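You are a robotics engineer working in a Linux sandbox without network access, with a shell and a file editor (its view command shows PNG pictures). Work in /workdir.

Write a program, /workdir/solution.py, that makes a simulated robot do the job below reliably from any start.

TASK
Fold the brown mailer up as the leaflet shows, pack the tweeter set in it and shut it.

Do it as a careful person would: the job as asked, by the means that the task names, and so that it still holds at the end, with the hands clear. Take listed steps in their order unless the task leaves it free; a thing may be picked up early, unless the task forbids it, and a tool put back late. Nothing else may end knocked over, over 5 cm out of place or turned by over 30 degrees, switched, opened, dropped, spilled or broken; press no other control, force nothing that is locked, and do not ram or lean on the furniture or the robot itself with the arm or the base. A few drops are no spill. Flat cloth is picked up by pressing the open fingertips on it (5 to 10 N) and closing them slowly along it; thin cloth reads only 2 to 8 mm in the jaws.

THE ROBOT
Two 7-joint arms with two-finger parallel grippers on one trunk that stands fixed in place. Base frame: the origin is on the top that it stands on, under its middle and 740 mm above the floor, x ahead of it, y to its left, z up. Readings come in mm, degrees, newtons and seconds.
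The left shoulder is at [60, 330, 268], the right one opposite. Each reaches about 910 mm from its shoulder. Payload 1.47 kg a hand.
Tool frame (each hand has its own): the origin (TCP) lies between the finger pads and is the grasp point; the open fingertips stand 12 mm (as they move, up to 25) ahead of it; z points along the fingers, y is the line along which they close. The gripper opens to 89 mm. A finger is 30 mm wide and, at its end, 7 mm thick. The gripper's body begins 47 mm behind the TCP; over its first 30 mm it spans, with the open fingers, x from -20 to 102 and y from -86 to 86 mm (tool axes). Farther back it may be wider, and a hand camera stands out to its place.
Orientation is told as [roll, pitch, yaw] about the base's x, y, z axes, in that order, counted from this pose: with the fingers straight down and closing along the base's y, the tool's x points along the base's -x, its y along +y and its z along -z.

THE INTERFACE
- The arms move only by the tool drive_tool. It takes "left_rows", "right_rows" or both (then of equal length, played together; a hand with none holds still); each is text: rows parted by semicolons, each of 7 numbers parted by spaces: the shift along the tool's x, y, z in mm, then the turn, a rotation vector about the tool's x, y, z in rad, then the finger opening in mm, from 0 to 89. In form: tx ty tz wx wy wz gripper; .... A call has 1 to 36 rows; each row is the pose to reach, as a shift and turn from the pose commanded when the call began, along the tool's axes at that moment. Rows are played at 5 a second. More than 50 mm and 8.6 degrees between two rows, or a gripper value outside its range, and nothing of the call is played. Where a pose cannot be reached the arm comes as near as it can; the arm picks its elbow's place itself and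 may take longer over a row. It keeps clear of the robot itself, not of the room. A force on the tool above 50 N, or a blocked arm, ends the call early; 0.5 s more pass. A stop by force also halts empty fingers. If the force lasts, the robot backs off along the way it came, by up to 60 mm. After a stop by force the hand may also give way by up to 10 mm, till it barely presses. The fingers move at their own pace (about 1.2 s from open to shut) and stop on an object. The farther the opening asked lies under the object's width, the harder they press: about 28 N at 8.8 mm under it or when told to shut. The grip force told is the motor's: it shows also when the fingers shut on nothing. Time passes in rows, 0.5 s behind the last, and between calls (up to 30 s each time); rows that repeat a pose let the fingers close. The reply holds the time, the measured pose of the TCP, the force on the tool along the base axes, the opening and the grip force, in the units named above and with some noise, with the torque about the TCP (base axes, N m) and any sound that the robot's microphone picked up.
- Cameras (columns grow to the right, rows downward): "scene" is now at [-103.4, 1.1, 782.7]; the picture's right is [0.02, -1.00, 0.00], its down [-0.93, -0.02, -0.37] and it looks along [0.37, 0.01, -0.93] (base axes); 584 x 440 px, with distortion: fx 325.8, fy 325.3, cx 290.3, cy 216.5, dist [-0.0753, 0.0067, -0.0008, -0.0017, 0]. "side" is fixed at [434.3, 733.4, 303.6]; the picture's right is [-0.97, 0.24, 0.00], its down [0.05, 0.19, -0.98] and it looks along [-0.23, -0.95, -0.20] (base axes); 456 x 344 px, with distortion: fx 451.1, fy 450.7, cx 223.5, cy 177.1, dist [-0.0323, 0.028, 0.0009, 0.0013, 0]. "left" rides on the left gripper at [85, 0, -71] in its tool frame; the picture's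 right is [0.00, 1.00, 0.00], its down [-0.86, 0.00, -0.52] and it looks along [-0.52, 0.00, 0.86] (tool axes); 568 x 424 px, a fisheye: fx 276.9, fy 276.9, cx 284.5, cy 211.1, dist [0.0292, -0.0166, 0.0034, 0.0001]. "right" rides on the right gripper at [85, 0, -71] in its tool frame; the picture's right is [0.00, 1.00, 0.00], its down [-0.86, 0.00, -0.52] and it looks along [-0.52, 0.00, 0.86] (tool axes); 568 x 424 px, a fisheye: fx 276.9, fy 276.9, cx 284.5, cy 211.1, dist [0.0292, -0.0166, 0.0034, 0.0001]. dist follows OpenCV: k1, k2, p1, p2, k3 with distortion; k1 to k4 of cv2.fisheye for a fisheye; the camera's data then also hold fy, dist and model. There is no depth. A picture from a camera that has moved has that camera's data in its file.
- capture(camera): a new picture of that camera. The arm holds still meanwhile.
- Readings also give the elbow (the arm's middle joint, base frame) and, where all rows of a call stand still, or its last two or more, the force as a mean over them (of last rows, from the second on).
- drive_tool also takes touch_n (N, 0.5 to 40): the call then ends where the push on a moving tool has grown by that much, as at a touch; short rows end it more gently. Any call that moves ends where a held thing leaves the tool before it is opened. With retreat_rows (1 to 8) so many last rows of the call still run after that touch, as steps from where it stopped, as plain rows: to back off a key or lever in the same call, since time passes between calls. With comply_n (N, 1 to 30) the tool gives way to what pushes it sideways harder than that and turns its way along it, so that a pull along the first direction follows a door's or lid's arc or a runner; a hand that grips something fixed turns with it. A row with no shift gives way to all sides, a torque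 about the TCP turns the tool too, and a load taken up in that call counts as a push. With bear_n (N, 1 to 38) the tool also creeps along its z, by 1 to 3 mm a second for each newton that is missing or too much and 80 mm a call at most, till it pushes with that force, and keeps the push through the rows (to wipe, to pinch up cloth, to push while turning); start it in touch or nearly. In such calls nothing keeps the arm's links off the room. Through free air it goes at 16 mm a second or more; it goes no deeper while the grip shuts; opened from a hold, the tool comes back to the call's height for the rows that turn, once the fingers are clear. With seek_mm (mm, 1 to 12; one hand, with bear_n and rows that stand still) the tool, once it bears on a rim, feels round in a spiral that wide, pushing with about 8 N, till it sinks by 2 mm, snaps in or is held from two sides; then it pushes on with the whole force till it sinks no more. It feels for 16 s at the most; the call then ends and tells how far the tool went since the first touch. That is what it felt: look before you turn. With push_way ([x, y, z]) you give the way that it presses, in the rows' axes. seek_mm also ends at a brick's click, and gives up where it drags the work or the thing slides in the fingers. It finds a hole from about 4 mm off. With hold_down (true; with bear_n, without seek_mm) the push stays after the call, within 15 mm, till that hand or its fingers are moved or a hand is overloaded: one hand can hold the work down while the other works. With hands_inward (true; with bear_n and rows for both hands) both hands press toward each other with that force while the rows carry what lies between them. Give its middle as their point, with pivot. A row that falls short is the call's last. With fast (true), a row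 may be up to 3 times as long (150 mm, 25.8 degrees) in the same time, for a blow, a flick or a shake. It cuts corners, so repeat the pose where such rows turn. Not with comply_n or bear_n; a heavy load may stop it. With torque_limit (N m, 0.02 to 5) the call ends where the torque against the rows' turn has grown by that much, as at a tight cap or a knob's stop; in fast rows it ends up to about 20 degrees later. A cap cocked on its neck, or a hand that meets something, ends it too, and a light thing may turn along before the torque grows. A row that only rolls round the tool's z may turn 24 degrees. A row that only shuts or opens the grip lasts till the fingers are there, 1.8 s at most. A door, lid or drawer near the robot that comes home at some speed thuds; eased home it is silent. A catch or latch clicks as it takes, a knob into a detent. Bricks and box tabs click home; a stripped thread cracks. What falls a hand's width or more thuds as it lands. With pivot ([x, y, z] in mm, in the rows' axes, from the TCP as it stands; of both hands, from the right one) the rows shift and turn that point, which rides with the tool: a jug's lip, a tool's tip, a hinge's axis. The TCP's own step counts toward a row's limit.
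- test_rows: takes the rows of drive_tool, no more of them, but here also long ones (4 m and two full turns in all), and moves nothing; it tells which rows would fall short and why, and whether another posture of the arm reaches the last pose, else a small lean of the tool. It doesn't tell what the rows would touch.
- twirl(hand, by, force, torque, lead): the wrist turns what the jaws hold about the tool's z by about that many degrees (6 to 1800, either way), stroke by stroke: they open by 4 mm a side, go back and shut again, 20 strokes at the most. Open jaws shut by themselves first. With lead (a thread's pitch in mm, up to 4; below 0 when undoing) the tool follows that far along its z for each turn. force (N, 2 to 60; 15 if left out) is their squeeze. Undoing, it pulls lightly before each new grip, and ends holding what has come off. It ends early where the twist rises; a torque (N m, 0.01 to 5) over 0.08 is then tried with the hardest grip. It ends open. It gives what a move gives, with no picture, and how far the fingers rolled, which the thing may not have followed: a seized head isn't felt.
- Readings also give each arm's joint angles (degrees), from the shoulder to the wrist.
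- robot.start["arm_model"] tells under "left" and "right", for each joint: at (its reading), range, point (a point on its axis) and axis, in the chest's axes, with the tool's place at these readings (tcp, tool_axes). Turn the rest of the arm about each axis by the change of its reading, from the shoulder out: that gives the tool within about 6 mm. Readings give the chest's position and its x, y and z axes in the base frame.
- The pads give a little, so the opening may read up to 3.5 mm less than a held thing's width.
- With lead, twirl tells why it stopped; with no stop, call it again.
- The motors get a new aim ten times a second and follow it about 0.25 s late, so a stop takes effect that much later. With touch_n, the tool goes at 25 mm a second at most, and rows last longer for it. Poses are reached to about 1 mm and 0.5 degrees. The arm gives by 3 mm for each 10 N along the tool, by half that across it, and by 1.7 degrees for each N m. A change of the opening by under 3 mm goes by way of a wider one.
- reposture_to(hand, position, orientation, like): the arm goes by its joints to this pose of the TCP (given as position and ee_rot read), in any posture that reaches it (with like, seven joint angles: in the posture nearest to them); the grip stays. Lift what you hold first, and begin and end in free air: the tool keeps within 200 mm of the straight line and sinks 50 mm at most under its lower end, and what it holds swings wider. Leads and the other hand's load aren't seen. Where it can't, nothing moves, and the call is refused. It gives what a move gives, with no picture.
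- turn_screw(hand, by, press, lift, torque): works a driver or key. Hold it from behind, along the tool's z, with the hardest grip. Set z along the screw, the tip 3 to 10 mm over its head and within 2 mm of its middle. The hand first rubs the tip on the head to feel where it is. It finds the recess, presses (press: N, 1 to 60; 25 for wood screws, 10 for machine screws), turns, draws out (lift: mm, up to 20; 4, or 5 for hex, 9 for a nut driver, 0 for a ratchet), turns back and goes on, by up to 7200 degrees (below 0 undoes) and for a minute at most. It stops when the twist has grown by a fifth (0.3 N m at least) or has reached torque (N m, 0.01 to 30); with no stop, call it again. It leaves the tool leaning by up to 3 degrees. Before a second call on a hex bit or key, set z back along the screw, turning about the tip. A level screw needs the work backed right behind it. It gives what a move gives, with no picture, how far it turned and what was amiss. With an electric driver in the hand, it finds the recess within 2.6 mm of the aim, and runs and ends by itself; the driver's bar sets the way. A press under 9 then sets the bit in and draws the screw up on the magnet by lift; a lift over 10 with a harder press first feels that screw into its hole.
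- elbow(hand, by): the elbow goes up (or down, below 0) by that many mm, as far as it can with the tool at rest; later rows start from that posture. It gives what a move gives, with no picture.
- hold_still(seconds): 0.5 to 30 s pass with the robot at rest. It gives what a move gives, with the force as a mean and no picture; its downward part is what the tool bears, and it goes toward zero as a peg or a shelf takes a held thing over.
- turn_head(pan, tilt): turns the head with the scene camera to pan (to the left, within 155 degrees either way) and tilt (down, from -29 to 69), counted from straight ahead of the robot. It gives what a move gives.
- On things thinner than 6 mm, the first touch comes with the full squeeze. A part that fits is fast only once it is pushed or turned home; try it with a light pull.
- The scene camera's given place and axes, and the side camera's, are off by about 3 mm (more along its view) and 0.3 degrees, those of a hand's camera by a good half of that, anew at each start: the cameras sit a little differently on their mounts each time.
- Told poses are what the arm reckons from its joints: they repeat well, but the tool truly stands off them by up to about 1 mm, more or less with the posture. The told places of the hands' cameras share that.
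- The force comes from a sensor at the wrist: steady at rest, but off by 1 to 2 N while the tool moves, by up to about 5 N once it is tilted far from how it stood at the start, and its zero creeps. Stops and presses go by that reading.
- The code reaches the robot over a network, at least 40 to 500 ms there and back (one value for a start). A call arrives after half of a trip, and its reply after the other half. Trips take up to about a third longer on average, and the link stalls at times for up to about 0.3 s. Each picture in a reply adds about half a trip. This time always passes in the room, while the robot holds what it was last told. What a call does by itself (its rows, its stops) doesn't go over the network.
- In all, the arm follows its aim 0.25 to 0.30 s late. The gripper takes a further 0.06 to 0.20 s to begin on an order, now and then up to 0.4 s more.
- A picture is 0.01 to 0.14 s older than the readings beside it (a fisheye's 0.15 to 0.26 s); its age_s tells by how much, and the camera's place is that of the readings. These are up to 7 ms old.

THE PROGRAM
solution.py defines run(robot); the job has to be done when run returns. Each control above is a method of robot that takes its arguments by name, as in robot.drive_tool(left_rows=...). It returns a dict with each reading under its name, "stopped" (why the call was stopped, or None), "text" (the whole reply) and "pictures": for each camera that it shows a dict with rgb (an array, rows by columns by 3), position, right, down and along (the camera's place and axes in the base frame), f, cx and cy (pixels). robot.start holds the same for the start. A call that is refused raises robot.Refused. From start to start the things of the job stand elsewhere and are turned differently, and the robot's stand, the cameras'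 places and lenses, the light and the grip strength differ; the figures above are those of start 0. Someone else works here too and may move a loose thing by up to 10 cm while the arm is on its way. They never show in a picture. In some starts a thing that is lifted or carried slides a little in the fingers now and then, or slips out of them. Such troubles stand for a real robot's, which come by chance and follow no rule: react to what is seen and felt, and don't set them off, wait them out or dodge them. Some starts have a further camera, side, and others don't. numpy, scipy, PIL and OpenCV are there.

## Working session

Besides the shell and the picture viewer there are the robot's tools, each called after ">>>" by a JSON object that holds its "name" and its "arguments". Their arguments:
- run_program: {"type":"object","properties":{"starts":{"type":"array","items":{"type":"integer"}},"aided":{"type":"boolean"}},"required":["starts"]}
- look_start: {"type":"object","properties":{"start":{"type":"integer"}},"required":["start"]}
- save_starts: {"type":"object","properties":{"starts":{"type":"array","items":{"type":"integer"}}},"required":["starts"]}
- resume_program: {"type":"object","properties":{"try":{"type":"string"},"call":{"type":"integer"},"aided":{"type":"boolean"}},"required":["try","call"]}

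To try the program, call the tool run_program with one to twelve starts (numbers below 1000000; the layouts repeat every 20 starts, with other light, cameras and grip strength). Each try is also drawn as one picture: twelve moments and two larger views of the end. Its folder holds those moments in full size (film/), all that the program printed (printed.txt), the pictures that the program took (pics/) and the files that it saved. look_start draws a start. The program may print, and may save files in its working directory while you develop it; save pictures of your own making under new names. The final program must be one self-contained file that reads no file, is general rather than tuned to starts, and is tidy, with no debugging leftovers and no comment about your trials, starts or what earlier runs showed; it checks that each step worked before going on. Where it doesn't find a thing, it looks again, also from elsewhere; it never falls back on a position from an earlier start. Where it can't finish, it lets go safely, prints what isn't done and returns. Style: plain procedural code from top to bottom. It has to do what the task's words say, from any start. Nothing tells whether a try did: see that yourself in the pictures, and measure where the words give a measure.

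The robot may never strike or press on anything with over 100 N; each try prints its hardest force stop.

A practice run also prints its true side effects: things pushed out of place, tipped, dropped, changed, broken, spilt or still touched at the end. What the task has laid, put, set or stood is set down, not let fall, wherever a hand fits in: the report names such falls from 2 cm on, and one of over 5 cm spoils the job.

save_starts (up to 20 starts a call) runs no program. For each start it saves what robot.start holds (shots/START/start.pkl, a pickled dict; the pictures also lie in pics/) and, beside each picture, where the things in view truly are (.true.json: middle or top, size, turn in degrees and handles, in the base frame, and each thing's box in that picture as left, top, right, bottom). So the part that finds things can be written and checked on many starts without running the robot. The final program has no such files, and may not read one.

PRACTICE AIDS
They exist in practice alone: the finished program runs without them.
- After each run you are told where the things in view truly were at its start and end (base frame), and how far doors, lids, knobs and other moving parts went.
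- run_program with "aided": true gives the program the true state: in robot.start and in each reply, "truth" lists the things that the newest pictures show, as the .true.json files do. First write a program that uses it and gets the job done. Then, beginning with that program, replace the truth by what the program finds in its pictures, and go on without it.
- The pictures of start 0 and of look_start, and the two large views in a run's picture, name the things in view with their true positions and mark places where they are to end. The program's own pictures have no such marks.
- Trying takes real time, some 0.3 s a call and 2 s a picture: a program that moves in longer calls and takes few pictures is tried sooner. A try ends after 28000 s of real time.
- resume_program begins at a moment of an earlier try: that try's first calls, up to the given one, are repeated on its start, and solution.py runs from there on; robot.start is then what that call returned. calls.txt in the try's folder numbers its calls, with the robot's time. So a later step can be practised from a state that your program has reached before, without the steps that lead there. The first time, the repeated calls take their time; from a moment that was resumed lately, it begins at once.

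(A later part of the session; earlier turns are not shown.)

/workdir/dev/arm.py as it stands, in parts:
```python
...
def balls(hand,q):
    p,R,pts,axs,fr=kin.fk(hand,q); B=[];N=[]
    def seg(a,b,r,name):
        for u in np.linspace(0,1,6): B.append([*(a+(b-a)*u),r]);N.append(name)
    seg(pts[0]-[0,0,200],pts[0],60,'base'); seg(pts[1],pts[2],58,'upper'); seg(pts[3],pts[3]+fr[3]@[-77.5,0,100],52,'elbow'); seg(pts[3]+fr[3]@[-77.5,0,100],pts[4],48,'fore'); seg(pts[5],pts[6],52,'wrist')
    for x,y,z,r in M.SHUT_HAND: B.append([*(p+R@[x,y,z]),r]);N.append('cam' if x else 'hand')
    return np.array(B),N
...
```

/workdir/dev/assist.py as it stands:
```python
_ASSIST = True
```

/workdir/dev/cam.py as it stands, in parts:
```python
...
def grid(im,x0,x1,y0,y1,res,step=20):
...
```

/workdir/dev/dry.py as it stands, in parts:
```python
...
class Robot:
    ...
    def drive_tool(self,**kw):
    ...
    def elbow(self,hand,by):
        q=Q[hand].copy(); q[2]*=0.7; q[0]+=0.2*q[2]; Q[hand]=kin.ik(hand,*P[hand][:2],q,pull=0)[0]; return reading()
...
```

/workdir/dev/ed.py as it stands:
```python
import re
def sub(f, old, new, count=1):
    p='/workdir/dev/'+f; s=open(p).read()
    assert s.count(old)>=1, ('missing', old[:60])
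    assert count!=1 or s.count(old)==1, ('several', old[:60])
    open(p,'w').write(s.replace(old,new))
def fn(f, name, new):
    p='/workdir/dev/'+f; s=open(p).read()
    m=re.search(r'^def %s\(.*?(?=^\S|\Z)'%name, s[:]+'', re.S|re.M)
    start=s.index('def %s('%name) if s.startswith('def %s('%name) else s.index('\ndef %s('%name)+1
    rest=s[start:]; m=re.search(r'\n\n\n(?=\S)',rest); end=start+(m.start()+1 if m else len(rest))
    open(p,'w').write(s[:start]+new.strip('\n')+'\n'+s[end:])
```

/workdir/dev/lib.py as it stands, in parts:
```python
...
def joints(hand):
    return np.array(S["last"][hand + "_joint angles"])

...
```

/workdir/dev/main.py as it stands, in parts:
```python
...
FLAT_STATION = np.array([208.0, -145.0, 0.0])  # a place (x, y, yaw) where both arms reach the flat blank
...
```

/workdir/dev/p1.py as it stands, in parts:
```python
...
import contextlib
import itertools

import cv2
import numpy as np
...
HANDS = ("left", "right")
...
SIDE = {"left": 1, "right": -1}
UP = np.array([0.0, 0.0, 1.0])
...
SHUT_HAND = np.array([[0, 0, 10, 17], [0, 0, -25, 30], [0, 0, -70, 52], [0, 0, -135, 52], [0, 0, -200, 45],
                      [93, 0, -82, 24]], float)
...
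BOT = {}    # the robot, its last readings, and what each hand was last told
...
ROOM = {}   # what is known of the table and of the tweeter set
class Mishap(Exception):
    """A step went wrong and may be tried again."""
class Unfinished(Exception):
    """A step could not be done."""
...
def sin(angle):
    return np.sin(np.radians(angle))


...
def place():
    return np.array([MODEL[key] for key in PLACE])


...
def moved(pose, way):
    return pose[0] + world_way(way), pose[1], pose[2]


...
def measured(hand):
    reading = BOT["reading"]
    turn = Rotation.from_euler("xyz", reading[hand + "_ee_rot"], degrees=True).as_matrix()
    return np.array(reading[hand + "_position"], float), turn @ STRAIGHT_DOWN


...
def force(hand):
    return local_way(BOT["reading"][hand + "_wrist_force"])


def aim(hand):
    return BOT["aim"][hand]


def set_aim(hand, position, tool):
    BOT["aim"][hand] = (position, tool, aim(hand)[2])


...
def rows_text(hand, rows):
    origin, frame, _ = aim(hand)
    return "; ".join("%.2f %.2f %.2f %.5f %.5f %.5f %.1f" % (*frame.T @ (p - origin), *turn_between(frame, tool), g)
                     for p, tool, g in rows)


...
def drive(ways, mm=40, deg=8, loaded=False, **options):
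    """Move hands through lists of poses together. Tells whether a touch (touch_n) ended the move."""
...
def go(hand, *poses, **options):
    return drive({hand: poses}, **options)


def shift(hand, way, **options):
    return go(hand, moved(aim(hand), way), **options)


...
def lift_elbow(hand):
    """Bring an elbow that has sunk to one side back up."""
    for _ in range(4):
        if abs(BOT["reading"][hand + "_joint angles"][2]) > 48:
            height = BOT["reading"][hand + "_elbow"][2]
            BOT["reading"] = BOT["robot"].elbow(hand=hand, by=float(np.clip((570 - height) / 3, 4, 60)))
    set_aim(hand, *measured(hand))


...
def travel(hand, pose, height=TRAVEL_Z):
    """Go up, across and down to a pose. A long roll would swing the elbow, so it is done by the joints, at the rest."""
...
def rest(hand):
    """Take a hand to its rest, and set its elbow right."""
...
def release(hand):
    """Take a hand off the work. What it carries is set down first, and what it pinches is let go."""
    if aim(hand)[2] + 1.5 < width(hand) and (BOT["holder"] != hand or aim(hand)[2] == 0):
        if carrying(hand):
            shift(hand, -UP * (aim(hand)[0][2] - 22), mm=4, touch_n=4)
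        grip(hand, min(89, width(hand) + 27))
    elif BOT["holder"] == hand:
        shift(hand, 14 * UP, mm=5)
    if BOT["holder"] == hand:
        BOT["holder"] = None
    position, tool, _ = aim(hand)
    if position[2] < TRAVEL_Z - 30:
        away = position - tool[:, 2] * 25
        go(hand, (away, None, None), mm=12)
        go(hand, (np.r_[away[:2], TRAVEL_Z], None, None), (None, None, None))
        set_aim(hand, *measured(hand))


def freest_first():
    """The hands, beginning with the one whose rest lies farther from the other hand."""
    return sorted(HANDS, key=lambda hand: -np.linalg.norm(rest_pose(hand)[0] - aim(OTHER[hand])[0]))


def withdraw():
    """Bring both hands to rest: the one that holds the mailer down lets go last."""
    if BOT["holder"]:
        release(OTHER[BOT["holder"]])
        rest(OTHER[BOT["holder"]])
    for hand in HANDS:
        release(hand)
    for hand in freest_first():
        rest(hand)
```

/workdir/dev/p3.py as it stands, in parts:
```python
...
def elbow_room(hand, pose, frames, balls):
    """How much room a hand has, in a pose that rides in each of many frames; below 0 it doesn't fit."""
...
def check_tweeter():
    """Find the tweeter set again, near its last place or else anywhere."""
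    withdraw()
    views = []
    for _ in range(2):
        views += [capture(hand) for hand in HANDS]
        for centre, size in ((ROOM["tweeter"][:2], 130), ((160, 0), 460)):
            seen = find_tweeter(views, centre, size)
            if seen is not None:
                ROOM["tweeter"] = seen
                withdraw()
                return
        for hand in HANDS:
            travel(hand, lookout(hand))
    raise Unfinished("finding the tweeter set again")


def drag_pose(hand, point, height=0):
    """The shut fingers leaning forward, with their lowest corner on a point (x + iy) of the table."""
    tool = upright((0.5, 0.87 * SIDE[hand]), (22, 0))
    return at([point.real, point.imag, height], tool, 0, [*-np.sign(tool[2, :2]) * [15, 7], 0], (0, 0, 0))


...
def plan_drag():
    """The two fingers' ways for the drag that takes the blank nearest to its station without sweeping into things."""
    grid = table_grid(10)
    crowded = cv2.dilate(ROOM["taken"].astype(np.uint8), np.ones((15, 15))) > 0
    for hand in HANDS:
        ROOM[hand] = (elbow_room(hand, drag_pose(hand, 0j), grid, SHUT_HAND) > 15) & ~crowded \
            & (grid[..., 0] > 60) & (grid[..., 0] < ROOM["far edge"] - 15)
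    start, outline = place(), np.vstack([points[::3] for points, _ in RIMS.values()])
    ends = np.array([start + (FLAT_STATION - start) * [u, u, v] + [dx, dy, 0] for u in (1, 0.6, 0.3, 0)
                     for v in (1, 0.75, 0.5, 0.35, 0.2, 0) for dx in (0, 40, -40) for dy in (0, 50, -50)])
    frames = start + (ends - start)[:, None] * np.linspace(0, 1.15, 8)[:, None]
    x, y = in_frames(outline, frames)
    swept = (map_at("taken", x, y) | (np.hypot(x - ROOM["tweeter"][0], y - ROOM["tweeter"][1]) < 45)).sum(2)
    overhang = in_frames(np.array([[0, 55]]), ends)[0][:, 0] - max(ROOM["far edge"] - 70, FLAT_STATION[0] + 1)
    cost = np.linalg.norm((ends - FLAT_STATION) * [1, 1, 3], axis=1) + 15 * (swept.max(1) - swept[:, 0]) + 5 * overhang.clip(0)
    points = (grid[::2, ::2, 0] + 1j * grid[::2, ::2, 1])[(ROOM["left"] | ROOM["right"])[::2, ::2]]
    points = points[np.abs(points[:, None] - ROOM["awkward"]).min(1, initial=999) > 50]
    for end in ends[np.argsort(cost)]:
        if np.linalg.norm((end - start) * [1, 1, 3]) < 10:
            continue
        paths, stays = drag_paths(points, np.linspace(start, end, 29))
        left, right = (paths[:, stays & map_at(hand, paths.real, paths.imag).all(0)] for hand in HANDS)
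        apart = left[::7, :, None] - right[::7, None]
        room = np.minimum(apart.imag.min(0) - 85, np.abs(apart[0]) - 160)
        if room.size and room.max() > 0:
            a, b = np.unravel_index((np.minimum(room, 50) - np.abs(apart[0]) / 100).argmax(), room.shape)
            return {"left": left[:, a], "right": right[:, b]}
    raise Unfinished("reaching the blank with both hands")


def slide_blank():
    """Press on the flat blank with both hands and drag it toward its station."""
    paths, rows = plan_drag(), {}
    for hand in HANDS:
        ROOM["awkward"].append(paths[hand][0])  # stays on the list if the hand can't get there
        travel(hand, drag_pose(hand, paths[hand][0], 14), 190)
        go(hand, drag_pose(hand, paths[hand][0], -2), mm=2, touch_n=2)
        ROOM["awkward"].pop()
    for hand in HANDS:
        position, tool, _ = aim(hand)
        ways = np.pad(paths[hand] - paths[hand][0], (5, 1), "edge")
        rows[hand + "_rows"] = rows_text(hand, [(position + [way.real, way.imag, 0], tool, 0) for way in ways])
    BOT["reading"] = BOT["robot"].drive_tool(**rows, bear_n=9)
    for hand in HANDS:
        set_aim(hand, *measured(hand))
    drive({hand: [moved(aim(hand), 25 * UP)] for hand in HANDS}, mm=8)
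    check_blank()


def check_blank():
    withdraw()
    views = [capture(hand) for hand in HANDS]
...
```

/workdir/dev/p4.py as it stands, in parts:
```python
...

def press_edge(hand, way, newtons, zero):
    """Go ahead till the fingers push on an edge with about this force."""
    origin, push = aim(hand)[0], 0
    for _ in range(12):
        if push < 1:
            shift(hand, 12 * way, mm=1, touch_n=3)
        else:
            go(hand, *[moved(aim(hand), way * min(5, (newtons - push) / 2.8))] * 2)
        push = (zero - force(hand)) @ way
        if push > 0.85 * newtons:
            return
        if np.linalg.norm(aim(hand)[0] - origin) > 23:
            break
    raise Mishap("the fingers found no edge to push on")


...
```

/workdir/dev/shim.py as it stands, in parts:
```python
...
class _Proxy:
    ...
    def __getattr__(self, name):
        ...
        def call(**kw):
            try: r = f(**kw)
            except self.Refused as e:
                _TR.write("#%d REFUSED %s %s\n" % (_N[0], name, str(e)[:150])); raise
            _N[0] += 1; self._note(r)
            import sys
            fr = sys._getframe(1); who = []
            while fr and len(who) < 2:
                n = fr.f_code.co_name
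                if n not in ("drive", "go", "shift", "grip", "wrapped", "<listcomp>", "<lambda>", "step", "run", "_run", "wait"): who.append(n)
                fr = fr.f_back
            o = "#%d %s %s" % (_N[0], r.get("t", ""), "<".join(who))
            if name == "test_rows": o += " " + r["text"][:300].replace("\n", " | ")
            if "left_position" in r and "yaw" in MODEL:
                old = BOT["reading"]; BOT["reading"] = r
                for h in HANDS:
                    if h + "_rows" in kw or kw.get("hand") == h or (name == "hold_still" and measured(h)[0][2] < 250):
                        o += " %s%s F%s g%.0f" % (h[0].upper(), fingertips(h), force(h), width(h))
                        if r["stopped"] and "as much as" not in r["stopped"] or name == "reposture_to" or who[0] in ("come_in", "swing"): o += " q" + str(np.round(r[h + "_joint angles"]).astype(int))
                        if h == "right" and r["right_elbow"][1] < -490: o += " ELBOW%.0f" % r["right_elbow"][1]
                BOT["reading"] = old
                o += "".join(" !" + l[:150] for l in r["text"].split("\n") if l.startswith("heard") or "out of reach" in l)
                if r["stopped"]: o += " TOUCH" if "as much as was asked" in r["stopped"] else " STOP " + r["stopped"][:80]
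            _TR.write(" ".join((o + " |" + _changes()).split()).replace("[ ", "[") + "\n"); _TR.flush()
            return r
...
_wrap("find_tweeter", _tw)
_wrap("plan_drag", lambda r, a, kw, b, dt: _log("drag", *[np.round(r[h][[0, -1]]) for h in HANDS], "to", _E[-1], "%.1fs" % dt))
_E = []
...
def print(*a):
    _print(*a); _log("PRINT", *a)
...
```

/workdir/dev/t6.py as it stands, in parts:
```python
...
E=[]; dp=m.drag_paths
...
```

```bash
cd /workdir; grep -rh "passed its limit" runs/*/printed.txt runs/*/log.txt 2>/dev/null | cut -c1-330 | sort | uniq -c | sort -rn | head -8; python3 - <<'EOF'
import sys; sys.path.insert(0,'/workdir/dev')
import numpy as np, arm, kin
for L,R in [([-58,-19,130,138,51,50,93],[-39,-15,78,158,36,51,69]),([30,18,35,136,16,40,113],[-10,-25,54,170,43,54,66]),([20,16,32,137,12,43,104],[1,-2,39,157,21,44,84]),([29,22,29,129,11,45,111],[-30,-23,70,164,43,55,62]),([-62,-21,133,135,50,51,94],[-17,2,44,152,11,46,80]),([-88,-31,138,119,43,61,84],[-12,-32,62,169,60,58,63])]:
    print(kin.fk('left',L)[0],kin.fk('right',R)[0],'elbows',arm.elbow('left',L),arm.elbow('right',R),arm.gap(L,R),[np.round((np.hypot(B[:,0]+15,B[:,1])-25-B[:,3]).min()) for B in (arm.balls('left',L)[0],arm.balls('right',R)[0])])
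EOF
grep -h "STOP" runs/06[0]_start*/trace.txt | cut -c1-250 | head -20
```

```text
      2 <run_path>.Mishap: stopped in row 3 (left hand): the force on the tool passed its limit at 50 N (the readings are from after the stop)
      1 folding the front wall up: stopped in row 4 (left hand): the force on the tool passed its limit at 50 N (the readings are from after the stop); trying again
      1 bringing the blank within reach: stopped in row 10 (left hand): the force on the tool passed its limit at 50 N (the readings are from after the stop)
      1 #9 29 up (0, 50) hand [-0.4  3.2  0.1] blank [0. 0.] 0.0 [-0.1 -0.1  0.4] stopped in row 6 (right hand): the force on the tool passed its limit 
      1 #52 90 PRINT bringing the blank within reach: stopped in row 10 (left hand): the force on the tool passed its limit at 50 N (the readings are from after the stop)
      1 #133 304 PRINT folding the front wall up: stopped in row 4 (left hand): the force on the tool passed its limit at 50 N (the readings are from after the stop); trying again
      1   stopped: stopped in row 8 (left hand): the force on the tool passed its limit at 50 N (the readings
      1   stopped: stopped in row 3 (right hand): the force on the tool passed its limit at 52 N (the reading
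[118. -50.  30.] [ 230. -162.   29.] elbows [ 27. 201. 534.] [  42. -249.  554.] 42 hand-wrist [np.float64(49.0), np.float64(165.0)]
[170. -53.  30.] [ 175. -195.   30.] elbows [159. 238. 533.] [ -27. -272.  547.] 39 hand-hand [np.float64(141.0), np.float64(151.0)]
[249.   3.  29.] [ 231. -139.   27.] elbows [167. 262. 537.] [  90. -296.  562.] 37 hand-wrist [np.float64(212.0), np.float64(219.0)]
[232. -49.  27.] [ 203. -190.   27.] elbows [181. 234. 522.] [  -0. -238.  545.] 36 hand-wrist [np.float64(201.0), np.float64(141.0)]
[128. -60.  29.] [ 291. -179.   32.] elbows [ 29. 190. 529.] [ 117. -309.  560.] 83 hand-wrist [np.float64(44.0), np.float64(253.0)]
[283. -54.  30.] [ 174. -150.   36.] elbows [ 89. 145. 499.] [ -62. -257.  530.] 49 hand-hand [np.float64(96.0), np.float64(121.0)]
#29 66.5 slide_blank<set_out L[97.6 -36.4 5.9] F[-0.6 1.2 3.1] g0 q[-67 -54 109 117 65 81 71] R[18.5 66.2 21.5] F[-0.4 -0.3 -0.2] g0 q[-15 -36 65 167 61 60 61] STOP stopped in row 34 (right hand): the arm was blocked; the commanded pose is now t | M=
#133 304.3 fold_edge<fold_front R[40.9 -118.6 19.5] F[-0.2 -0. 0.4] g0 q[-22 -29 45 172 33 46 83] STOP stopped in row 4 (left hand): the force on the tool passed its limit at 50 N (th | M=213,-150,-1 FW=3
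#29 71.6 slide_blank<set_out L[35.3 -69.8 8. ] F[4.3 0.1 4.9] g0 q[-53 -48 105 130 68 75 72] R[-37.9 -31.1 11.5] F[-5. -0.1 -3.8] g0 q[-26 -38 78 162 66 64 54] STOP stopped in row 28 (right hand): the arm was blocked (hand on the other arm); the | M=
#45 110.3 slide_blank<set_out L[-20.1 -59.4 26.4] F[-0.3 0.1 -0.1] g0 q[-66 -58 107 108 69 87 78] R[-149.6 21.6 27.1] F[0. -0.3 0.2] g0 q[-14 -38 50 172 42 64 57] STOP stopped in row 4 (right hand): the arm was blocked (arm near the robot's body); | 
#29 65.7 slide_blank<set_out L[-22.2 -95.1 6.6] F[0. 0.4 2.9] g0 q[-58 -55 105 122 68 83 71] R[2.1 63. 6.8] F[-2.1 0.5 3. ] g0 q[-6 -45 83 161 76 69 73] STOP stopped in row 35 (right hand): the arm was blocked (hand on something outside); | M=182,-68
#43 95.5 slide_blank<set_out L[109.9 62.9 6. ] F[-0.6 -0.4 6. ] g0 q[-27 -68 90 149 80 94 68] R[-17.3 -49.8 6.9] F[-0.2 0.3 0.9] g0 q[-11 6 54 151 15 42 93] STOP stopped in row 11 (left hand): the arm was blocked (forearm on the robot's body) | M=187
#57 126.0 slide_blank<set_out L[37.6 56. 6.9] F[-0.5 0.2 2.9] g0 q[20 16 46 142 15 37 115] R[-81.1 -42.5 7.2] F[-0.9 -0.5 2.6] g0 q[-9 -8 46 160 26 46 77] STOP stopped in row 15 (right hand): the force on the tool passed its limit at 50 N ( | M=201,-
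#347 789.6 release<withdraw R[62.8 -17.3 6.5] F[0.2 0.1 0. ] g34 q[1 -17 58 169 59 23 93] STOP stopped in row 3 (right hand): the held thing left the tool; the commanded pose | M=260,-55,-90
#393 910.8 release<withdraw L[-63.7 -19.6 6.7] F[-0.3 0.2 -0.6] g31 q[-7 -17 62 167 59 24 90] STOP stopped in row 3 (left hand): the held thing left the tool; the commanded pose i | M=268,49,-90
#444 1011.3 release<withdraw L[-64.1 -18.7 8.5] F[-0.2 0.5 -0.9] g32 q[-4 -18 61 167 60 24 91] STOP stopped in row 3 (left hand): the held thing left the tool; the commanded pose i | M=266,51,-90
#494 1118.4 roll_side<fold_up R[96.3 -11.6 23.6] F[-1.7 0.4 -1.8] g10 q[24 -3 32 155 4 27 -126] STOP stopped in row 11 (right hand): the held thing left the tool; the commanded pose | M=266,49,-90 rt=69 ri=109
#505 1140.7 release<withdraw L[-65.3 -19.7 8. ] F[-0.3 0.4 -1.4] g33 q[-3 -17 59 168 59 24 91] STOP stopped in row 3 (left hand): the held thing left the tool; the commanded pose i | M=264,52,-90
#562 1267.7 roll_side<fold_up L[-95.5 -11.7 24.4] F[1.7 0.4 -2.8] g10 q[23 -4 32 156 5 27 -129] STOP stopped in row 11 (left hand): the held thing left the tool; the commanded pose | M=270,-45,-90 lt=70 li=108
#573 1289.4 release<withdraw R[67.4 -14.3 6.6] F[0.1 0.4 1. ] g35 q[-7 -16 63 166 59 23 90] STOP stopped in row 3 (right hand): the held thing left the tool; the commanded pose | M=269,-49,-90
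#649 1489.7 shut_lid<<module> R[57.9 -59.4 146.2] F[0.3 0.2 -0.2] g0 q[71 -62 -8 177 -24 50 -98] ELBOW-555 STOP stopped in row 5 (right hand): the arm was blocked (forearm on something outside | M=270,-50,-90 TW=267,-47,22,-90 tilt0
#671 1551.2 shut_lid<<module> R[69.5 -60.4 144. ] F[-0.3 -0.3 -0.1] g0 q[69 -67 -10 178 -24 52 -102] ELBOW-567 STOP stopped in row 4 (right hand): the arm was blocked (forearm on something outside |
#674 1556.8 release<withdraw R[60.3 -60.6 149.9] F[0.2 -0.2 -0.1] g0 q[70 -63 -8 176 -23 51 -100] ELBOW-556 STOP stopped in row 3 (right hand): the arm was blocked (forearm on something outside |
#30 69.9 slide_blank<set_out L[96. 68.9 7.1] F[1.9 -0.6 2.6] g0 q[-60 -55 111 111 70 81 82] R[-42.7 -16.5 6.7] F[-0.3 0.5 1.7] g0 q[-46 -17 60 164 24 50 53] STOP stopped in row 19 (left hand): the force on the tool passed its limit at 50 N (t | M=246
#44 105.7 slide_blank<set_out L[101.8 7.3 7.5] F[0.8 -0.9 2.5] g0 q[-75 -59 114 101 67 85 78] R[-13.6 85.4 6.8] F[0.2 1.2 2.4] g0 q[-15 -31 65 169 53 57 61] STOP stopped in row 35 (left hand): the force on the tool passed its limit at 50 N (t | M=284
#418 1030.9 roll_side<fold_up R[96.9 -11.7 23.9] F[-1.9 -0. -2.7] g11 q[24 -3 32 156 5 27 -126] STOP stopped in row 11 (right hand): the held thing left the tool; the commanded pose | M=263,50,-91 rt=70 ri=108
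```

```bash
cd /workdir; dev/tr 061_start8 252 284 190; dev/tr 060_start19 128 134 190; python3 - <<'EOF'
import sys; sys.path.insert(0,'/workdir/dev')
import numpy as np, arm, kin
print(arm.gap([22,20,37,137,47,21,-146],[-11,-30,39,173,32,46,87]))
EOF
grep -l plan_drag dev/t*.py
```

```text
#252 446.1 reposture<travel L[106.6 422.5 267.9] F[0. 0.2 -0.1] g89 q[-7 -49 12 147 9 82 -119] |
#253 448.0 fly<travel L[80.5 268.6 252.6] F[0.5 0.3 0.3] g0 |
#254 451.0 fly<travel L[42.1 39.5 59.3] F[-0.4 -0.1 -0.2] g0 |
#255 453.7 come_in<hold_down L[43. 39.6 14.5] F[0.1 0.3 0.1] g0 q[23 18 37 139 50 22 -149] |
#256 455.2 hold_down<fold_front L[43. 39.9 10.1] F[0.1 -0.1 0.5] g0 TOUCH | M=194,-133,0
#257 456.8 bear<hold_down L[42.9 40.1 9. ] F[-0.8 2.1 9.9] g0 |
#258 458.5 bear<hold_down L[43. 39.8 8.7] F[-3.3 5.7 20.9] g0 |
#259 460.1 bear<hold_down L[43. 39.9 8.5] F[-3. 3.7 30.2] g0 |
#260 461.8 bear<hold_down L[43.2 39.8 8.5] F[-2.2 0.1 31.1] g0 |
#261 463.4 bear<hold_down L[43.1 39.8 8.5] F[-0.5 0.4 30.4] g0 | M=195,-133,0
#262 capture<look |
#263 466.4 fly<travel R[41.6 -133.1 27.1] F[0.4 -0.1 0.2] g0 |
#264 468.1 come_in<touch_table R[42.2 -132.1 6.7] F[0.6 -0.2 -0.1] g0 q[-13 -26 40 175 32 41 85] |
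#265 470.5 touch_table<fold_edge R[42.5 -132.4 0.8] F[0.6 -0.2 0.3] g0 TOUCH |
#266 471.4 touch_table<fold_edge R[42.5 -132.4 0.8] F[0.5 -0.3 0.2] g0 |
#267 474.1 press_edge<fold_edge R[42.4 -124.7 1.1] F[0.8 -0.7 0.1] g0 TOUCH |
#268 475.3 press_edge<fold_edge R[42.4 -124.8 1.2] F[0.8 -0.7 0.1] g0 TOUCH |
#269 476.5 press_edge<fold_edge R[42.4 -124.7 1.2] F[0.8 -0.7 0.2] g0 TOUCH | M=194,-133,0
#270 477.7 press_edge<fold_edge R[42.3 -124.7 1.3] F[0.8 -0.8 0.2] g0 TOUCH |
#271 478.9 press_edge<fold_edge R[42.3 -124.7 1.4] F[0.8 -0.8 0.1] g0 TOUCH |
#272 480.1 press_edge<fold_edge R[42.3 -124.7 1.4] F[0.5 -1. 0.2] g0 TOUCH |
#273 481.3 press_edge<fold_edge R[42.4 -124.7 1.6] F[0.9 -1.1 0.4] g0 TOUCH |
#274 482.5 press_edge<fold_edge R[42.3 -124.7 1.6] F[0.8 -0.6 0.1] g0 TOUCH |
#275 483.7 press_edge<fold_edge R[42.3 -124.7 1.6] F[0.8 -0.8 0.1] g0 TOUCH |
#276 484.9 press_edge<fold_edge R[42.1 -124.8 1.2] F[0.3 -0.6 0.1] g0 TOUCH |
#277 486.1 press_edge<fold_edge R[42.2 -124.7 1.3] F[0.8 -1.3 0.2] g0 TOUCH |
#278 487.2 press_edge<fold_edge R[41. -123.6 1.2] F[0.8 -12.4 2. ] g0 | M=194,-131,-1
#279 488.7 release<withdraw R[45. -120.9 23.1] F[0.5 -0.1 0.2] g0 q[-11 -30 39 173 32 46 87] STOP stopped in row 3 (left hand): the force on the tool passed its limit at 50 N (th |
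#280 489.9 release<withdraw R[48.7 -121.2 47.9] F[0.4 -0.2 -0.1] g0 |
#281 492.0 release<withdraw R[49.5 -121.2 248. ] F[0.5 -0.2 0.1] g0 |
#282 493.6 fly<travel R[104.8 -157.2 265.3] F[0.4 -0.1 0. ] g82 |
#283 494.9 release<withdraw L[42.5 41.6 22.5] F[-0.3 0. -0.4] g0 |
#284 496.1 release<withdraw L[49.4 51.7 43.8] F[0. 0. -0.2] g0 |
#128 311.3 touch_table<fold_edge R[42.4 -133. 0.5] F[0. -0.2 0.1] g0 TOUCH |
#129 312.4 touch_table<fold_edge R[42.5 -133. 0.5] F[0. -0.1 0. ] g0 |
#130 315.2 press_edge<fold_edge R[42.1 -123.9 1. ] F[-0.2 -0.9 0. ] g0 TOUCH |
#131 316.4 press_edge<fold_edge R[41.4 -123.1 1. ] F[1.4 -13.1 1.3] g0 | M=219,-137,-1
#132 317.6 press_edge<fold_edge R[41.5 -122.3 1. ] F[0.6 -14.3 1.8] g0 | M=219,-136,-1
#133 318.8 press_edge<fold_edge R[41.5 -120.8 1.1] F[1.2 -15.4 1.4] g0 | M=219,-135,-1
#134 320.0 press_edge<fold_edge R[41.6 -120.4 1.1] F[1. -15.6 1.8] g0 | M=219,-134,-1
89 hand-hand
dev/t6.py
```

```bash
cd /workdir; grep -rh "test_rows\|would fall short\|fall short" runs/*/printed.txt runs/*/trace.txt runs/*/log.txt 2>/dev/null | cut -c1-420 | head -8; cat dev/t6.py; grep -n "PRINT\|drag" runs/061_start15/log.txt | cut -c1-170 | head -12
```

```text
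{'stopped': None, 'text': "right hand would fall short: row 2, 3 (row 2: the arm would meet the robot's body; short by 110.0 mm and 0.0 degrees; no clear posture reaches the last pose from here)", 'right hand would fall short': "row 2, 3 (row 2: the arm would meet the robot's body; short by 110.0 mm and 0.0 degrees; no clear posture reaches the last pose from here)", 'truth': [{'name': 'brown mailer', 'centre': [279.
left hand would fall short: row 22, 23, 24, 25 (row 22: the arm would meet the robot's body; short by 12.0 mm and 0.0 degrees; no clear posture reaches the last pose from here)
import sys,pickle,json,time; sys.path.insert(0,'dev')
import main as m, numpy as np
np.set_printoptions(suppress=True,precision=0,linewidth=200)
EDGE={19:280,**{k:330 for k in (1,2,3,10,12,13)},15:600,16:600}
E=[]; dp=m.drag_paths
def w(p,f): E.append(f[-1]); return dp(p,f)
m.drag_paths=w
for s in range(20):
  for k in map(float,sys.argv[1:]):
    st=pickle.load(open('shots/%d/start.pkl'%s,'rb'))
    class R: start=st
    m.begin(R)
    TT={t['name']:t for t in json.load(open('shots/%d/pics/000_scene.true.json'%s))['things']}; T=TT['brown mailer']
    m.ROOM['tweeter']=np.array([240,345*np.sign(TT['tweeter set']['centre'][1]-T['centre'][1]) if 'tweeter set' in TT else 345,0])
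    m.MODEL.update(x=T['centre'][0],y=T['centre'][1],yaw=T['yaw']); m.ROOM['taken']=np.zeros_like(m.ROOM['free']); m.ROOM['far edge']=EDGE.get(s,375)
    if s in(15,16):
        g=m.table_grid(10); m.ROOM['taken']=((g[...,0]>355)&(g[...,1]>-65))|(np.hypot(g[...,0]-435,g[...,1]+270)<55)
    o='%d %s'%(s,m.place()); t0=time.time()
    for i in range(12):
        if m.stands_at(m.FLAT_STATION): break
        try: c=m.plan_drag()
        except m.Unfinished: o+=' FAIL'; break
        e=m.place()+(E[-1]-m.place())*k; o+=' %s'%e; m.MODEL.update(zip(m.PLACE,e))
    print(' '.join(o.split()),'%.1fs'%(time.time()-t0))
6:#17 37 PRINT moving the tweeter set aside: the fingers came down on the tweeter set; trying again
13:#43 86 drag [280.+200.j 255.+254.j] [140.+100.j 192. +94.j] to [ 45.8 124.3 -72.8] 0.5s
15:#78 154 drag [240.+260.j 206. +38.j] [ 80.+160.j 331.-109.j] to [189.6 -86.1 -18. ] 0.1s
16:#86 171 PRINT bringing the blank within reach: the right hand fell 157 mm short; trying again
17:#90 176 drag [260.+220.j  98. +96.j] [100.+100.j 243. -48.j] to [109.6 -36.1 -18. ] 0.2s
18:#91 177 PRINT bringing the blank within reach: the left hand fell 48 mm short; trying again
19:#94 180 drag [200.+240.j 162. +49.j] [100.+100.j 249.-101.j] to [109.6 -36.1 -36.1] 0.2s
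20:#95 182 PRINT bringing the blank within reach: the left hand fell 62 mm short; trying again
21:#98 185 drag [300.+180.j 173.+151.j] [120.+80.j 190.-57.j] to [ 65.9  -4.5 -36.1] 0.2s
22:#99 186 PRINT bringing the blank within reach: the left hand fell 96 mm short; trying again
23:#102 189 drag [220.+180.j 202. +99.j] [120.+40.j 174.-71.j] to [ 65.9  45.5 -57.7] 0.4s
24:#103 191 PRINT bringing the blank within reach: the left hand fell 90 mm short; trying again
```

```bash
cd /workdir; cat > /tmp/e5.py <<'EOF'
import sys; sys.path.insert(0,'/workdir/dev')
from ed import *
fn('p4.py','press_edge','''
def press_edge(hand, way, newtons, zero):
    """Go ahead till the fingers push on an edge with about this force."""
    origin, push = aim(hand)[0], 0
    for _ in range(10):
        if push < 1:
            shift(hand, 12 * way, mm=1, touch_n=3)
        go(hand, *[moved(aim(hand), way * min(5, (newtons - push) / 2.8))] * 2)
        push = (zero - force(hand)) @ way
        if push > 0.85 * newtons:
            return
        if np.linalg.norm(aim(hand)[0] - origin) > 25:
            break
    raise Mishap("the fingers found no edge to push on")
''')
sub('p1.py','''        if abs(BOT["reading"][hand + "_joint angles"][2]) > 48:
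''','''        joints = BOT["reading"][hand + "_joint angles"]
        if abs(sin(joints[1]) * sin(joints[2])) > 0.42:
''')
sub('p1.py','''    elif BOT["holder"] == hand:
        shift(hand, 14 * UP, mm=5)
''','''    elif BOT["holder"] == hand:
        go(hand, *[(measured(hand)[0] + height * UP, None, None) for height in (3, 14)], mm=5)
''')
fn('p1.py','withdraw','''
def withdraw():
    """Bring both hands to rest. The one that holds the mailer down lets go last, and else the lower one."""
    first, second = sorted(HANDS, key=lambda hand: (hand == BOT["holder"], -round(aim(hand)[0][2] / 60)))
    release(first)
    if BOT["holder"] or aim(second)[0][2] < aim(first)[0][2] - 100 and hands_apart() < 200:
        rest(first)
    release(second)
    for hand in freest_first():
        rest(hand)
''')
sub('p1.py','''def freest_first():''','''def hands_apart():
    return np.linalg.norm((aim("left")[0] - aim("right")[0])[:2])


def freest_first():''')
sub('p3.py','''        room = np.minimum(apart.imag.min(0) - 85, np.abs(apart[0]) - 160)''','''        room = np.minimum(apart.imag.min(0) - 85, np.abs(apart).min(0) - 175)''')
sub('p3.py','''    for hand in HANDS:
        ROOM[hand] = (elbow_room(hand, drag_pose(hand, 0j), grid, SHUT_HAND) > 15) & ~crowded \\
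            & (grid[..., 0] > 60) & (grid[..., 0] < ROOM["far edge"] - 15)''','''    x, y, _ = np.moveaxis(grid, -1, 0)
    for hand in HANDS:
        before_mast = x > np.clip(110 - 0.45 * y * SIDE[hand], 60, None)
        ROOM[hand] = (elbow_room(hand, drag_pose(hand, 0j), grid, SHUT_HAND) > 15) & before_mast & ~crowded \\
            & (x < ROOM["far edge"] - 15)''')
EOF
python3 /tmp/e5.py; dev/mk dev/assist.py; python3 dev/t6.py 1 0.7 | cut -c1-200
```

```text
0 [ 227. -166. 115.] [ 208. -145. 58.] [ 208. -145. 14.] [ 208. -145. 0.] 0.3s
0 [ 227. -166. 115.] [ 214. -151. 75.] [ 238. -147. 36.] [ 217. -146. 11.] [ 211. -145. 3.] 0.4s
1 [ 199. -104. 103.] [ 202. -116. 52.] [ 205. -134. 0.] 0.2s
1 [ 199. -104. 103.] [ 201. -113. 67.] [ 201. -113. 32.] [ 206. -135. 10.] [ 207. -142. 3.] 0.3s
2 [ 188. -150. 104.] [194. -98. 52.] [ 202. -126. 13.] [ 208. -145. 0.] 0.3s
2 [ 188. -150. 104.] [ 192. -114. 68.] [ 192. -114. 32.] [ 203. -136. 10.] [ 207. -142. 3.] 0.4s
3 [140. -47. 106.] [ 141. -106. 69.] [ 181. -106. 34.] [ 197. -129. 0.] [ 208. -145. 0.] 0.5s
3 [140. -47. 106.] [141. -88. 80.] [141. -88. 52.] [ 169. -112. 34.] [ 196. -135. 16.] [ 204. -142. 5.] 1.1s
4 [ 279. -168. 80.] [ 248. -145. 20.] [ 208. -145. 0.] 0.2s
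4 [ 279. -168. 80.] [ 257. -152. 38.] [ 223. -147. 11.] [ 212. -146. 3.] 0.2s
5 [ 239. -241. 71.] [ 230. -212. 18.] [ 208. -145. 0.] 0.2s
5 [ 239. -241. 71.] [ 232. -221. 34.] [ 215. -168. 10.] [ 210. -152. 3.] 0.3s
6 [ 216. -187. 79.] [ 208. -145. 20.] [ 208. -145. 0.] 0.2s
6 [ 216. -187. 79.] [ 210. -158. 38.] [ 209. -149. 11.] [ 208. -146. 3.] 0.2s
7 [ 246. -151. 79.] [ 223. -147. 20.] [ 208. -145. 0.] 0.2s
7 [ 246. -151. 79.] [ 230. -148. 38.] [ 215. -146. 11.] [ 210. -145. 3.] 0.2s
8 [182. -96. 61.] [ 238. -125. 15.] [ 208. -145. 0.] 0.1s
8 [182. -96. 61.] [ 221. -117. 29.] [ 212. -136. 9.] [ 209. -142. 3.] 0.2s
9 [ 218. -128. 109.] [ 208. -145. 54.] [ 208. -145. 14.] [ 208. -145. 0.] 0.3s
9 [ 218. -128. 109.] [ 211. -140. 71.] [ 210. -142. 34.] [ 209. -144. 10.] [ 208. -145. 3.] 0.3s
10 [ 244. -150. 95.] [ 208. -145. 48.] [ 208. -145. 12.] [ 208. -145. 0.] 0.2s
10 [ 244. -150. 95.] [ 219. -146. 62.] [ 211. -145. 29.] [ 209. -145. 9.] [ 208. -145. 3.] 0.3s
11 [ 211. -103. 53.] [ 210. -116. 0.] [ 208. -145. 0.] 0.1s
11 [ 211. -103. 53.] [ 210. -112. 16.] [ 209. -135. 5.] 0.1s
12 [ 186. -151. 68.] [ 186. -101. 17.] [ 208. -145. 0.] 0.1s
12 [ 186. -151. 68.] [ 186. -116. 32.] [ 201. -136. 10.] [ 206. -142. 3.] 0.2s
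13 [ 176. -135. 76.] [168. -95. 19.] [ 208. -145. 0.] 0.2s
13 [ 176. -135. 76.] [ 170. -107. 36.] [ 186. -123. 11.] [ 201. -138. 3.] 0.3s
14 [258. -87. 60.] [ 208. -145. 0.] 0.0s
14 [258. -87. 60.] [ 223. -128. 18.] [ 212. -140. 5.] [ 209. -143. 2.] 0.1s
15 [ 35. 170. -91.] FAIL 0.7s
15 [ 35. 170. -91.] FAIL 0.7s
16 [ 87. 169. -88.] [ 87. 119. -88.] [ 83. -10. -44.] [ 168. -145. 0.] [ 208. -145. 0.] 0.4s
16 [ 87. 169. -88.] [ 87. 134. -88.] [ 84. 75. -66.] [108. -52. -32.] [ 178. -126. -9.] [ 191. -134. -3.] [ 198. -139. -1.] 0.5s
17 [239. -21. 84.] [248. -95. 21.] [ 208. -145. 0.] 0.1s
17 [239. -21. 84.] [245. -73. 40.] [ 219. -123. 12.] [ 211. -139. 4.] 0.2s
18 [ 239. -101. 127.] [ 220. -127. 64.] [ 220. -127. 0.] [ 208. -145. 0.] 0.3s
18 [ 239. -101. 127.] [ 226. -119. 83.] [ 222. -125. 39.] [ 212. -139. 12.] [ 209. -143. 4.] 0.4s
19 [147. -83. 100.] [125. -52. 50.] [150. -80. 25.] [ 185. -119. 6.] [ 208. -145. 0.] 0.6s
19 [147. -83. 100.] [132. -61. 65.] [136. -61. 31.] [ 158. -120. 23.] [ 179. -130. 15.] [ 199. -141. 5.] 0.8s
```

```bash
cd /workdir; cat > /tmp/e6.py <<'EOF'
import sys; sys.path.insert(0,'/workdir/dev')
from ed import *
sub('p3.py','''    """The two fingers' ways for the drag that takes the blank nearest to its station without sweeping into things."""''','''    """The fingers' ways for the drag that takes the blank nearest to its station without sweeping into things.
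    It takes two hands to turn the blank; where only one reaches it, that one pulls it straight."""''')
sub('p3.py','''    for end in ends[np.argsort(cost)]:''','''    straight_pulls = []
    for end in ends[np.argsort(cost)]:''')
sub('p3.py','''    raise Unfinished("reaching the blank with both hands")''','''        if end[2] == start[2]:
            straight_pulls += [{hand: ways[:, np.abs(ways[14] - complex(*(start + end)[:2] / 2)).argmin()]}
                               for hand, ways in zip(HANDS, (left, right)) if ways.size]
    if not straight_pulls:
        raise Unfinished("reaching the blank")
    return straight_pulls[0]''')
fn('p3.py','slide_blank','''
def slide_blank():
    """Press on the flat blank and drag it toward its station, as far as the arms keep clear of the robot."""
    paths, rows = plan_drag(), {}
    ROOM["awkward"] += [path[0] for path in paths.values()]
    for hand, path in paths.items():
        travel(hand, drag_pose(hand, path[0], 14), 190)
        go(hand, drag_pose(hand, path[0], -2), mm=2, touch_n=2)
        position, tool, _ = aim(hand)
        rows[hand] = [(position + [way.real, way.imag, 0], tool, 0) for way in np.pad(path - path[0], (5, 1), "edge")]
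    trial = BOT["robot"].test_rows(**{hand + "_rows": rows_text(hand, rows[hand]) for hand in rows})
    count = min([36] + [int(row) - 3 for row in re.findall(r"fall short: row (\\d+)", trial["text"])])
    if count > 10:
        BOT["reading"] = BOT["robot"].drive_tool(
            **{hand + "_rows": rows_text(hand, rows[hand][:count]) for hand in rows}, bear_n=9)
        del ROOM["awkward"][-len(paths):]
    for hand in paths:
        set_aim(hand, *measured(hand))
    drive({hand: [moved(aim(hand), 25 * UP)] for hand in paths}, mm=8)
    check_blank()
''')
sub('p1.py','import itertools\n','import itertools\nimport re\n')
sub('shim.py','*[np.round(r[h][[0, -1]]) for h in HANDS]','*[h[0] + str(np.round(r[h][[0, -1]])) for h in r]')
sub('shim.py','r["stopped"][:80]','r["stopped"][:95]')
sub('t6.py',"e=m.place()+(E[-1]-m.place())*k;","""e=m.place()+(E[-1]-m.place())*k
        if len(c)==1: p=list(c.values())[0]; d=(p[-1]-p[0])*0.55*k; e=m.place()+[d.real,d.imag,0]; o+=' ONE'+str(p[[0,-1]])
        0;""")
EOF
python3 /tmp/e6.py; dev/mk dev/assist.py; python3 dev/t6.py 1 0.7 | grep "^1[56]" | cut -c1-250; dev/tr 061_start15 9 18 200; grep -n tweeter runs/061_start15/log.txt | head -5;  grep -n grasp runs/061_start15/log.txt
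```

```text
15 [ 35. 170. -91.] ONE[160.+200.j 182. +28.j] [ 47. 76. -91.] [ 47. 26. -91.] [ 7. -24. -59.] [ 27. -111. -38.] [ 136. -181. 0.] [ 179. -160. 0.] [ 196. -151. 0.] 1.7s
15 [ 35. 170. -91.] ONE[160.+200.j 182. +28.j] [ 43. 104. -91.] ONE[220.+160.j 237. -67.j] [ 50. 17. -91.] [ 22. -18. -69.] [ 33. -45. -45.] [ 78. -122. -13.] [ 169. -138. -4.] [ 196. -143. -1.] 1.6s
16 [ 87. 169. -88.] [ 87. 119. -88.] [ 83. -10. -44.] [ 168. -145. 0.] [ 208. -145. 0.] 0.4s
16 [ 87. 169. -88.] [ 87. 134. -88.] [ 84. 75. -66.] [108. -52. -32.] [ 178. -126. -9.] [ 191. -134. -3.] [ 198. -139. -1.] 0.7s
#9 capture<survey |
#9 == STEP 1 moving the tweeter set aside
#10 23.5 fly<travel R[331.3 230.6 261.2] F[0.2 0.1 -0.1] g82 |
#11 27.6 fly<travel R[208.1 188.1 93.5] F[-0. 0.1 0. ] g82 |
#12 28.7 lift_elbow<fly R[208.2 188.3 93.6] F[-0. 0.1 0. ] g82 |
#13 29.9 lift_elbow<fly R[208.2 188.3 93.6] F[0. 0. 0.1] g82 |
#14 31.1 lift_elbow<fly R[208.2 188.3 93.6] F[0. 0. 0.1] g82 |
#15 32.3 lift_elbow<fly R[208.2 188.3 93.6] F[0. 0. 0.2] g82 |
#16 capture<spot_tweeter |
#17 36.7 take_tweeter<park_tweeter R[206.4 190.5 31.5] F[0. -0.1 0.7] g82 TOUCH | TW=153,-77,19,-98 tilt0
#18 38.2 release<withdraw R[201.5 192.1 55.7] F[0.2 0. -0.1] g82 |
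1:#9 17 tweeter [0.83, 0.86] 1.1s [218.2 -43.   75. ] err [-1.8  1.  -1. ]
3:#9 17 == STEP 1 moving the tweeter set aside
5:#16 32 tweeter [0.77, 0.81] 0.1s [220.6 -41.5  76. ] err [0.6 2.5 0. ]
6:#17 37 PRINT moving the tweeter set aside: the fingers came down on the tweeter set; trying again
7:#23 47 tweeter [0.75, 0.8] 0.2s [151.8 -76.   82. ] err [-1.2  1.   0. ]
4:#9 17 grasp [ 0.   0.  12.1] [-0.2 -0.  -1. ] cam [ 1.   0.  -0.2] [array([ 240., -345.,    0.])]
8:#23 47 grasp [ 0.   0.  12.1] [-0.2 -0.  -1. ] cam [ 1.   0.  -0.2] [array([ 240., -345.,    0.])]
```

```bash
cd /workdir; cat > /tmp/e7.py <<'EOF'
import sys; sys.path.insert(0,'/workdir/dev')
from ed import *
sub('p3.py','''    cost = np.linalg.norm((ends - FLAT_STATION) * [1, 1, 3], axis=1) + 15 * (swept.max(1) - swept[:, 0]) + 5 * overhang.clip(0)
''','''    cost = np.linalg.norm((ends - FLAT_STATION) * [1, 1, 3], axis=1) + 15 * (swept.max(1) - swept[:, 0])
    cost += 5 * overhang.clip(0) + 1.5 * (140 - ends[:, 0]).clip(0)
''')
EOF
python3 /tmp/e7.py; dev/mk dev/assist.py; python3 dev/t6.py 1 0.7 | grep "^1[569]\|^3 \|FAIL" | cut -c1-250;  python3 dev/dry.py -1 40 0 0 | wc -l
```

```text
3 [140. -47. 106.] [ 141. -106. 69.] [ 181. -106. 34.] [ 197. -129. 0.] [ 208. -145. 0.] 0.7s
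3 [140. -47. 106.] [141. -88. 80.] [141. -88. 52.] [ 169. -112. 34.] [ 196. -135. 16.] [ 204. -142. 5.] 0.9s
15 [ 35. 170. -91.] ONE[120.+160.j 193. +69.j] [ 75. 120. -91.] [ 75. 70. -91.] [ 75. 6. -73.] [ 115. -135. -36.] [ 183. -138. 0.] [ 198. -142. 0.] 1.3s
15 [ 35. 170. -91.] ONE[120.+160.j 193. +69.j] [ 63. 135. -91.] ONE[120.+160.j 126. +7.j] [ 65. 76. -91.] [ 67. 30. -78.] [ 98. -79. -51.] [ 172. -142. -15.] [ 187. -143. -5.] [ 196. -144. -1.] 1.9s
16 [ 87. 169. -88.] [ 87. 119. -88.] [ 83. -10. -44.] [ 168. -145. 0.] [ 208. -145. 0.] 0.4s
16 [ 87. 169. -88.] [ 87. 134. -88.] [ 84. 75. -66.] [108. -52. -32.] [ 178. -126. -9.] [ 191. -134. -3.] [ 198. -139. -1.] 0.6s
19 [147. -83. 100.] [125. -52. 50.] [150. -80. 25.] [ 185. -119. 6.] [ 208. -145. 0.] 0.7s
19 [147. -83. 100.] [132. -61. 65.] [136. -61. 31.] [ 158. -120. 23.] [ 179. -130. 15.] [ 199. -141. 5.] 0.6s
18
```

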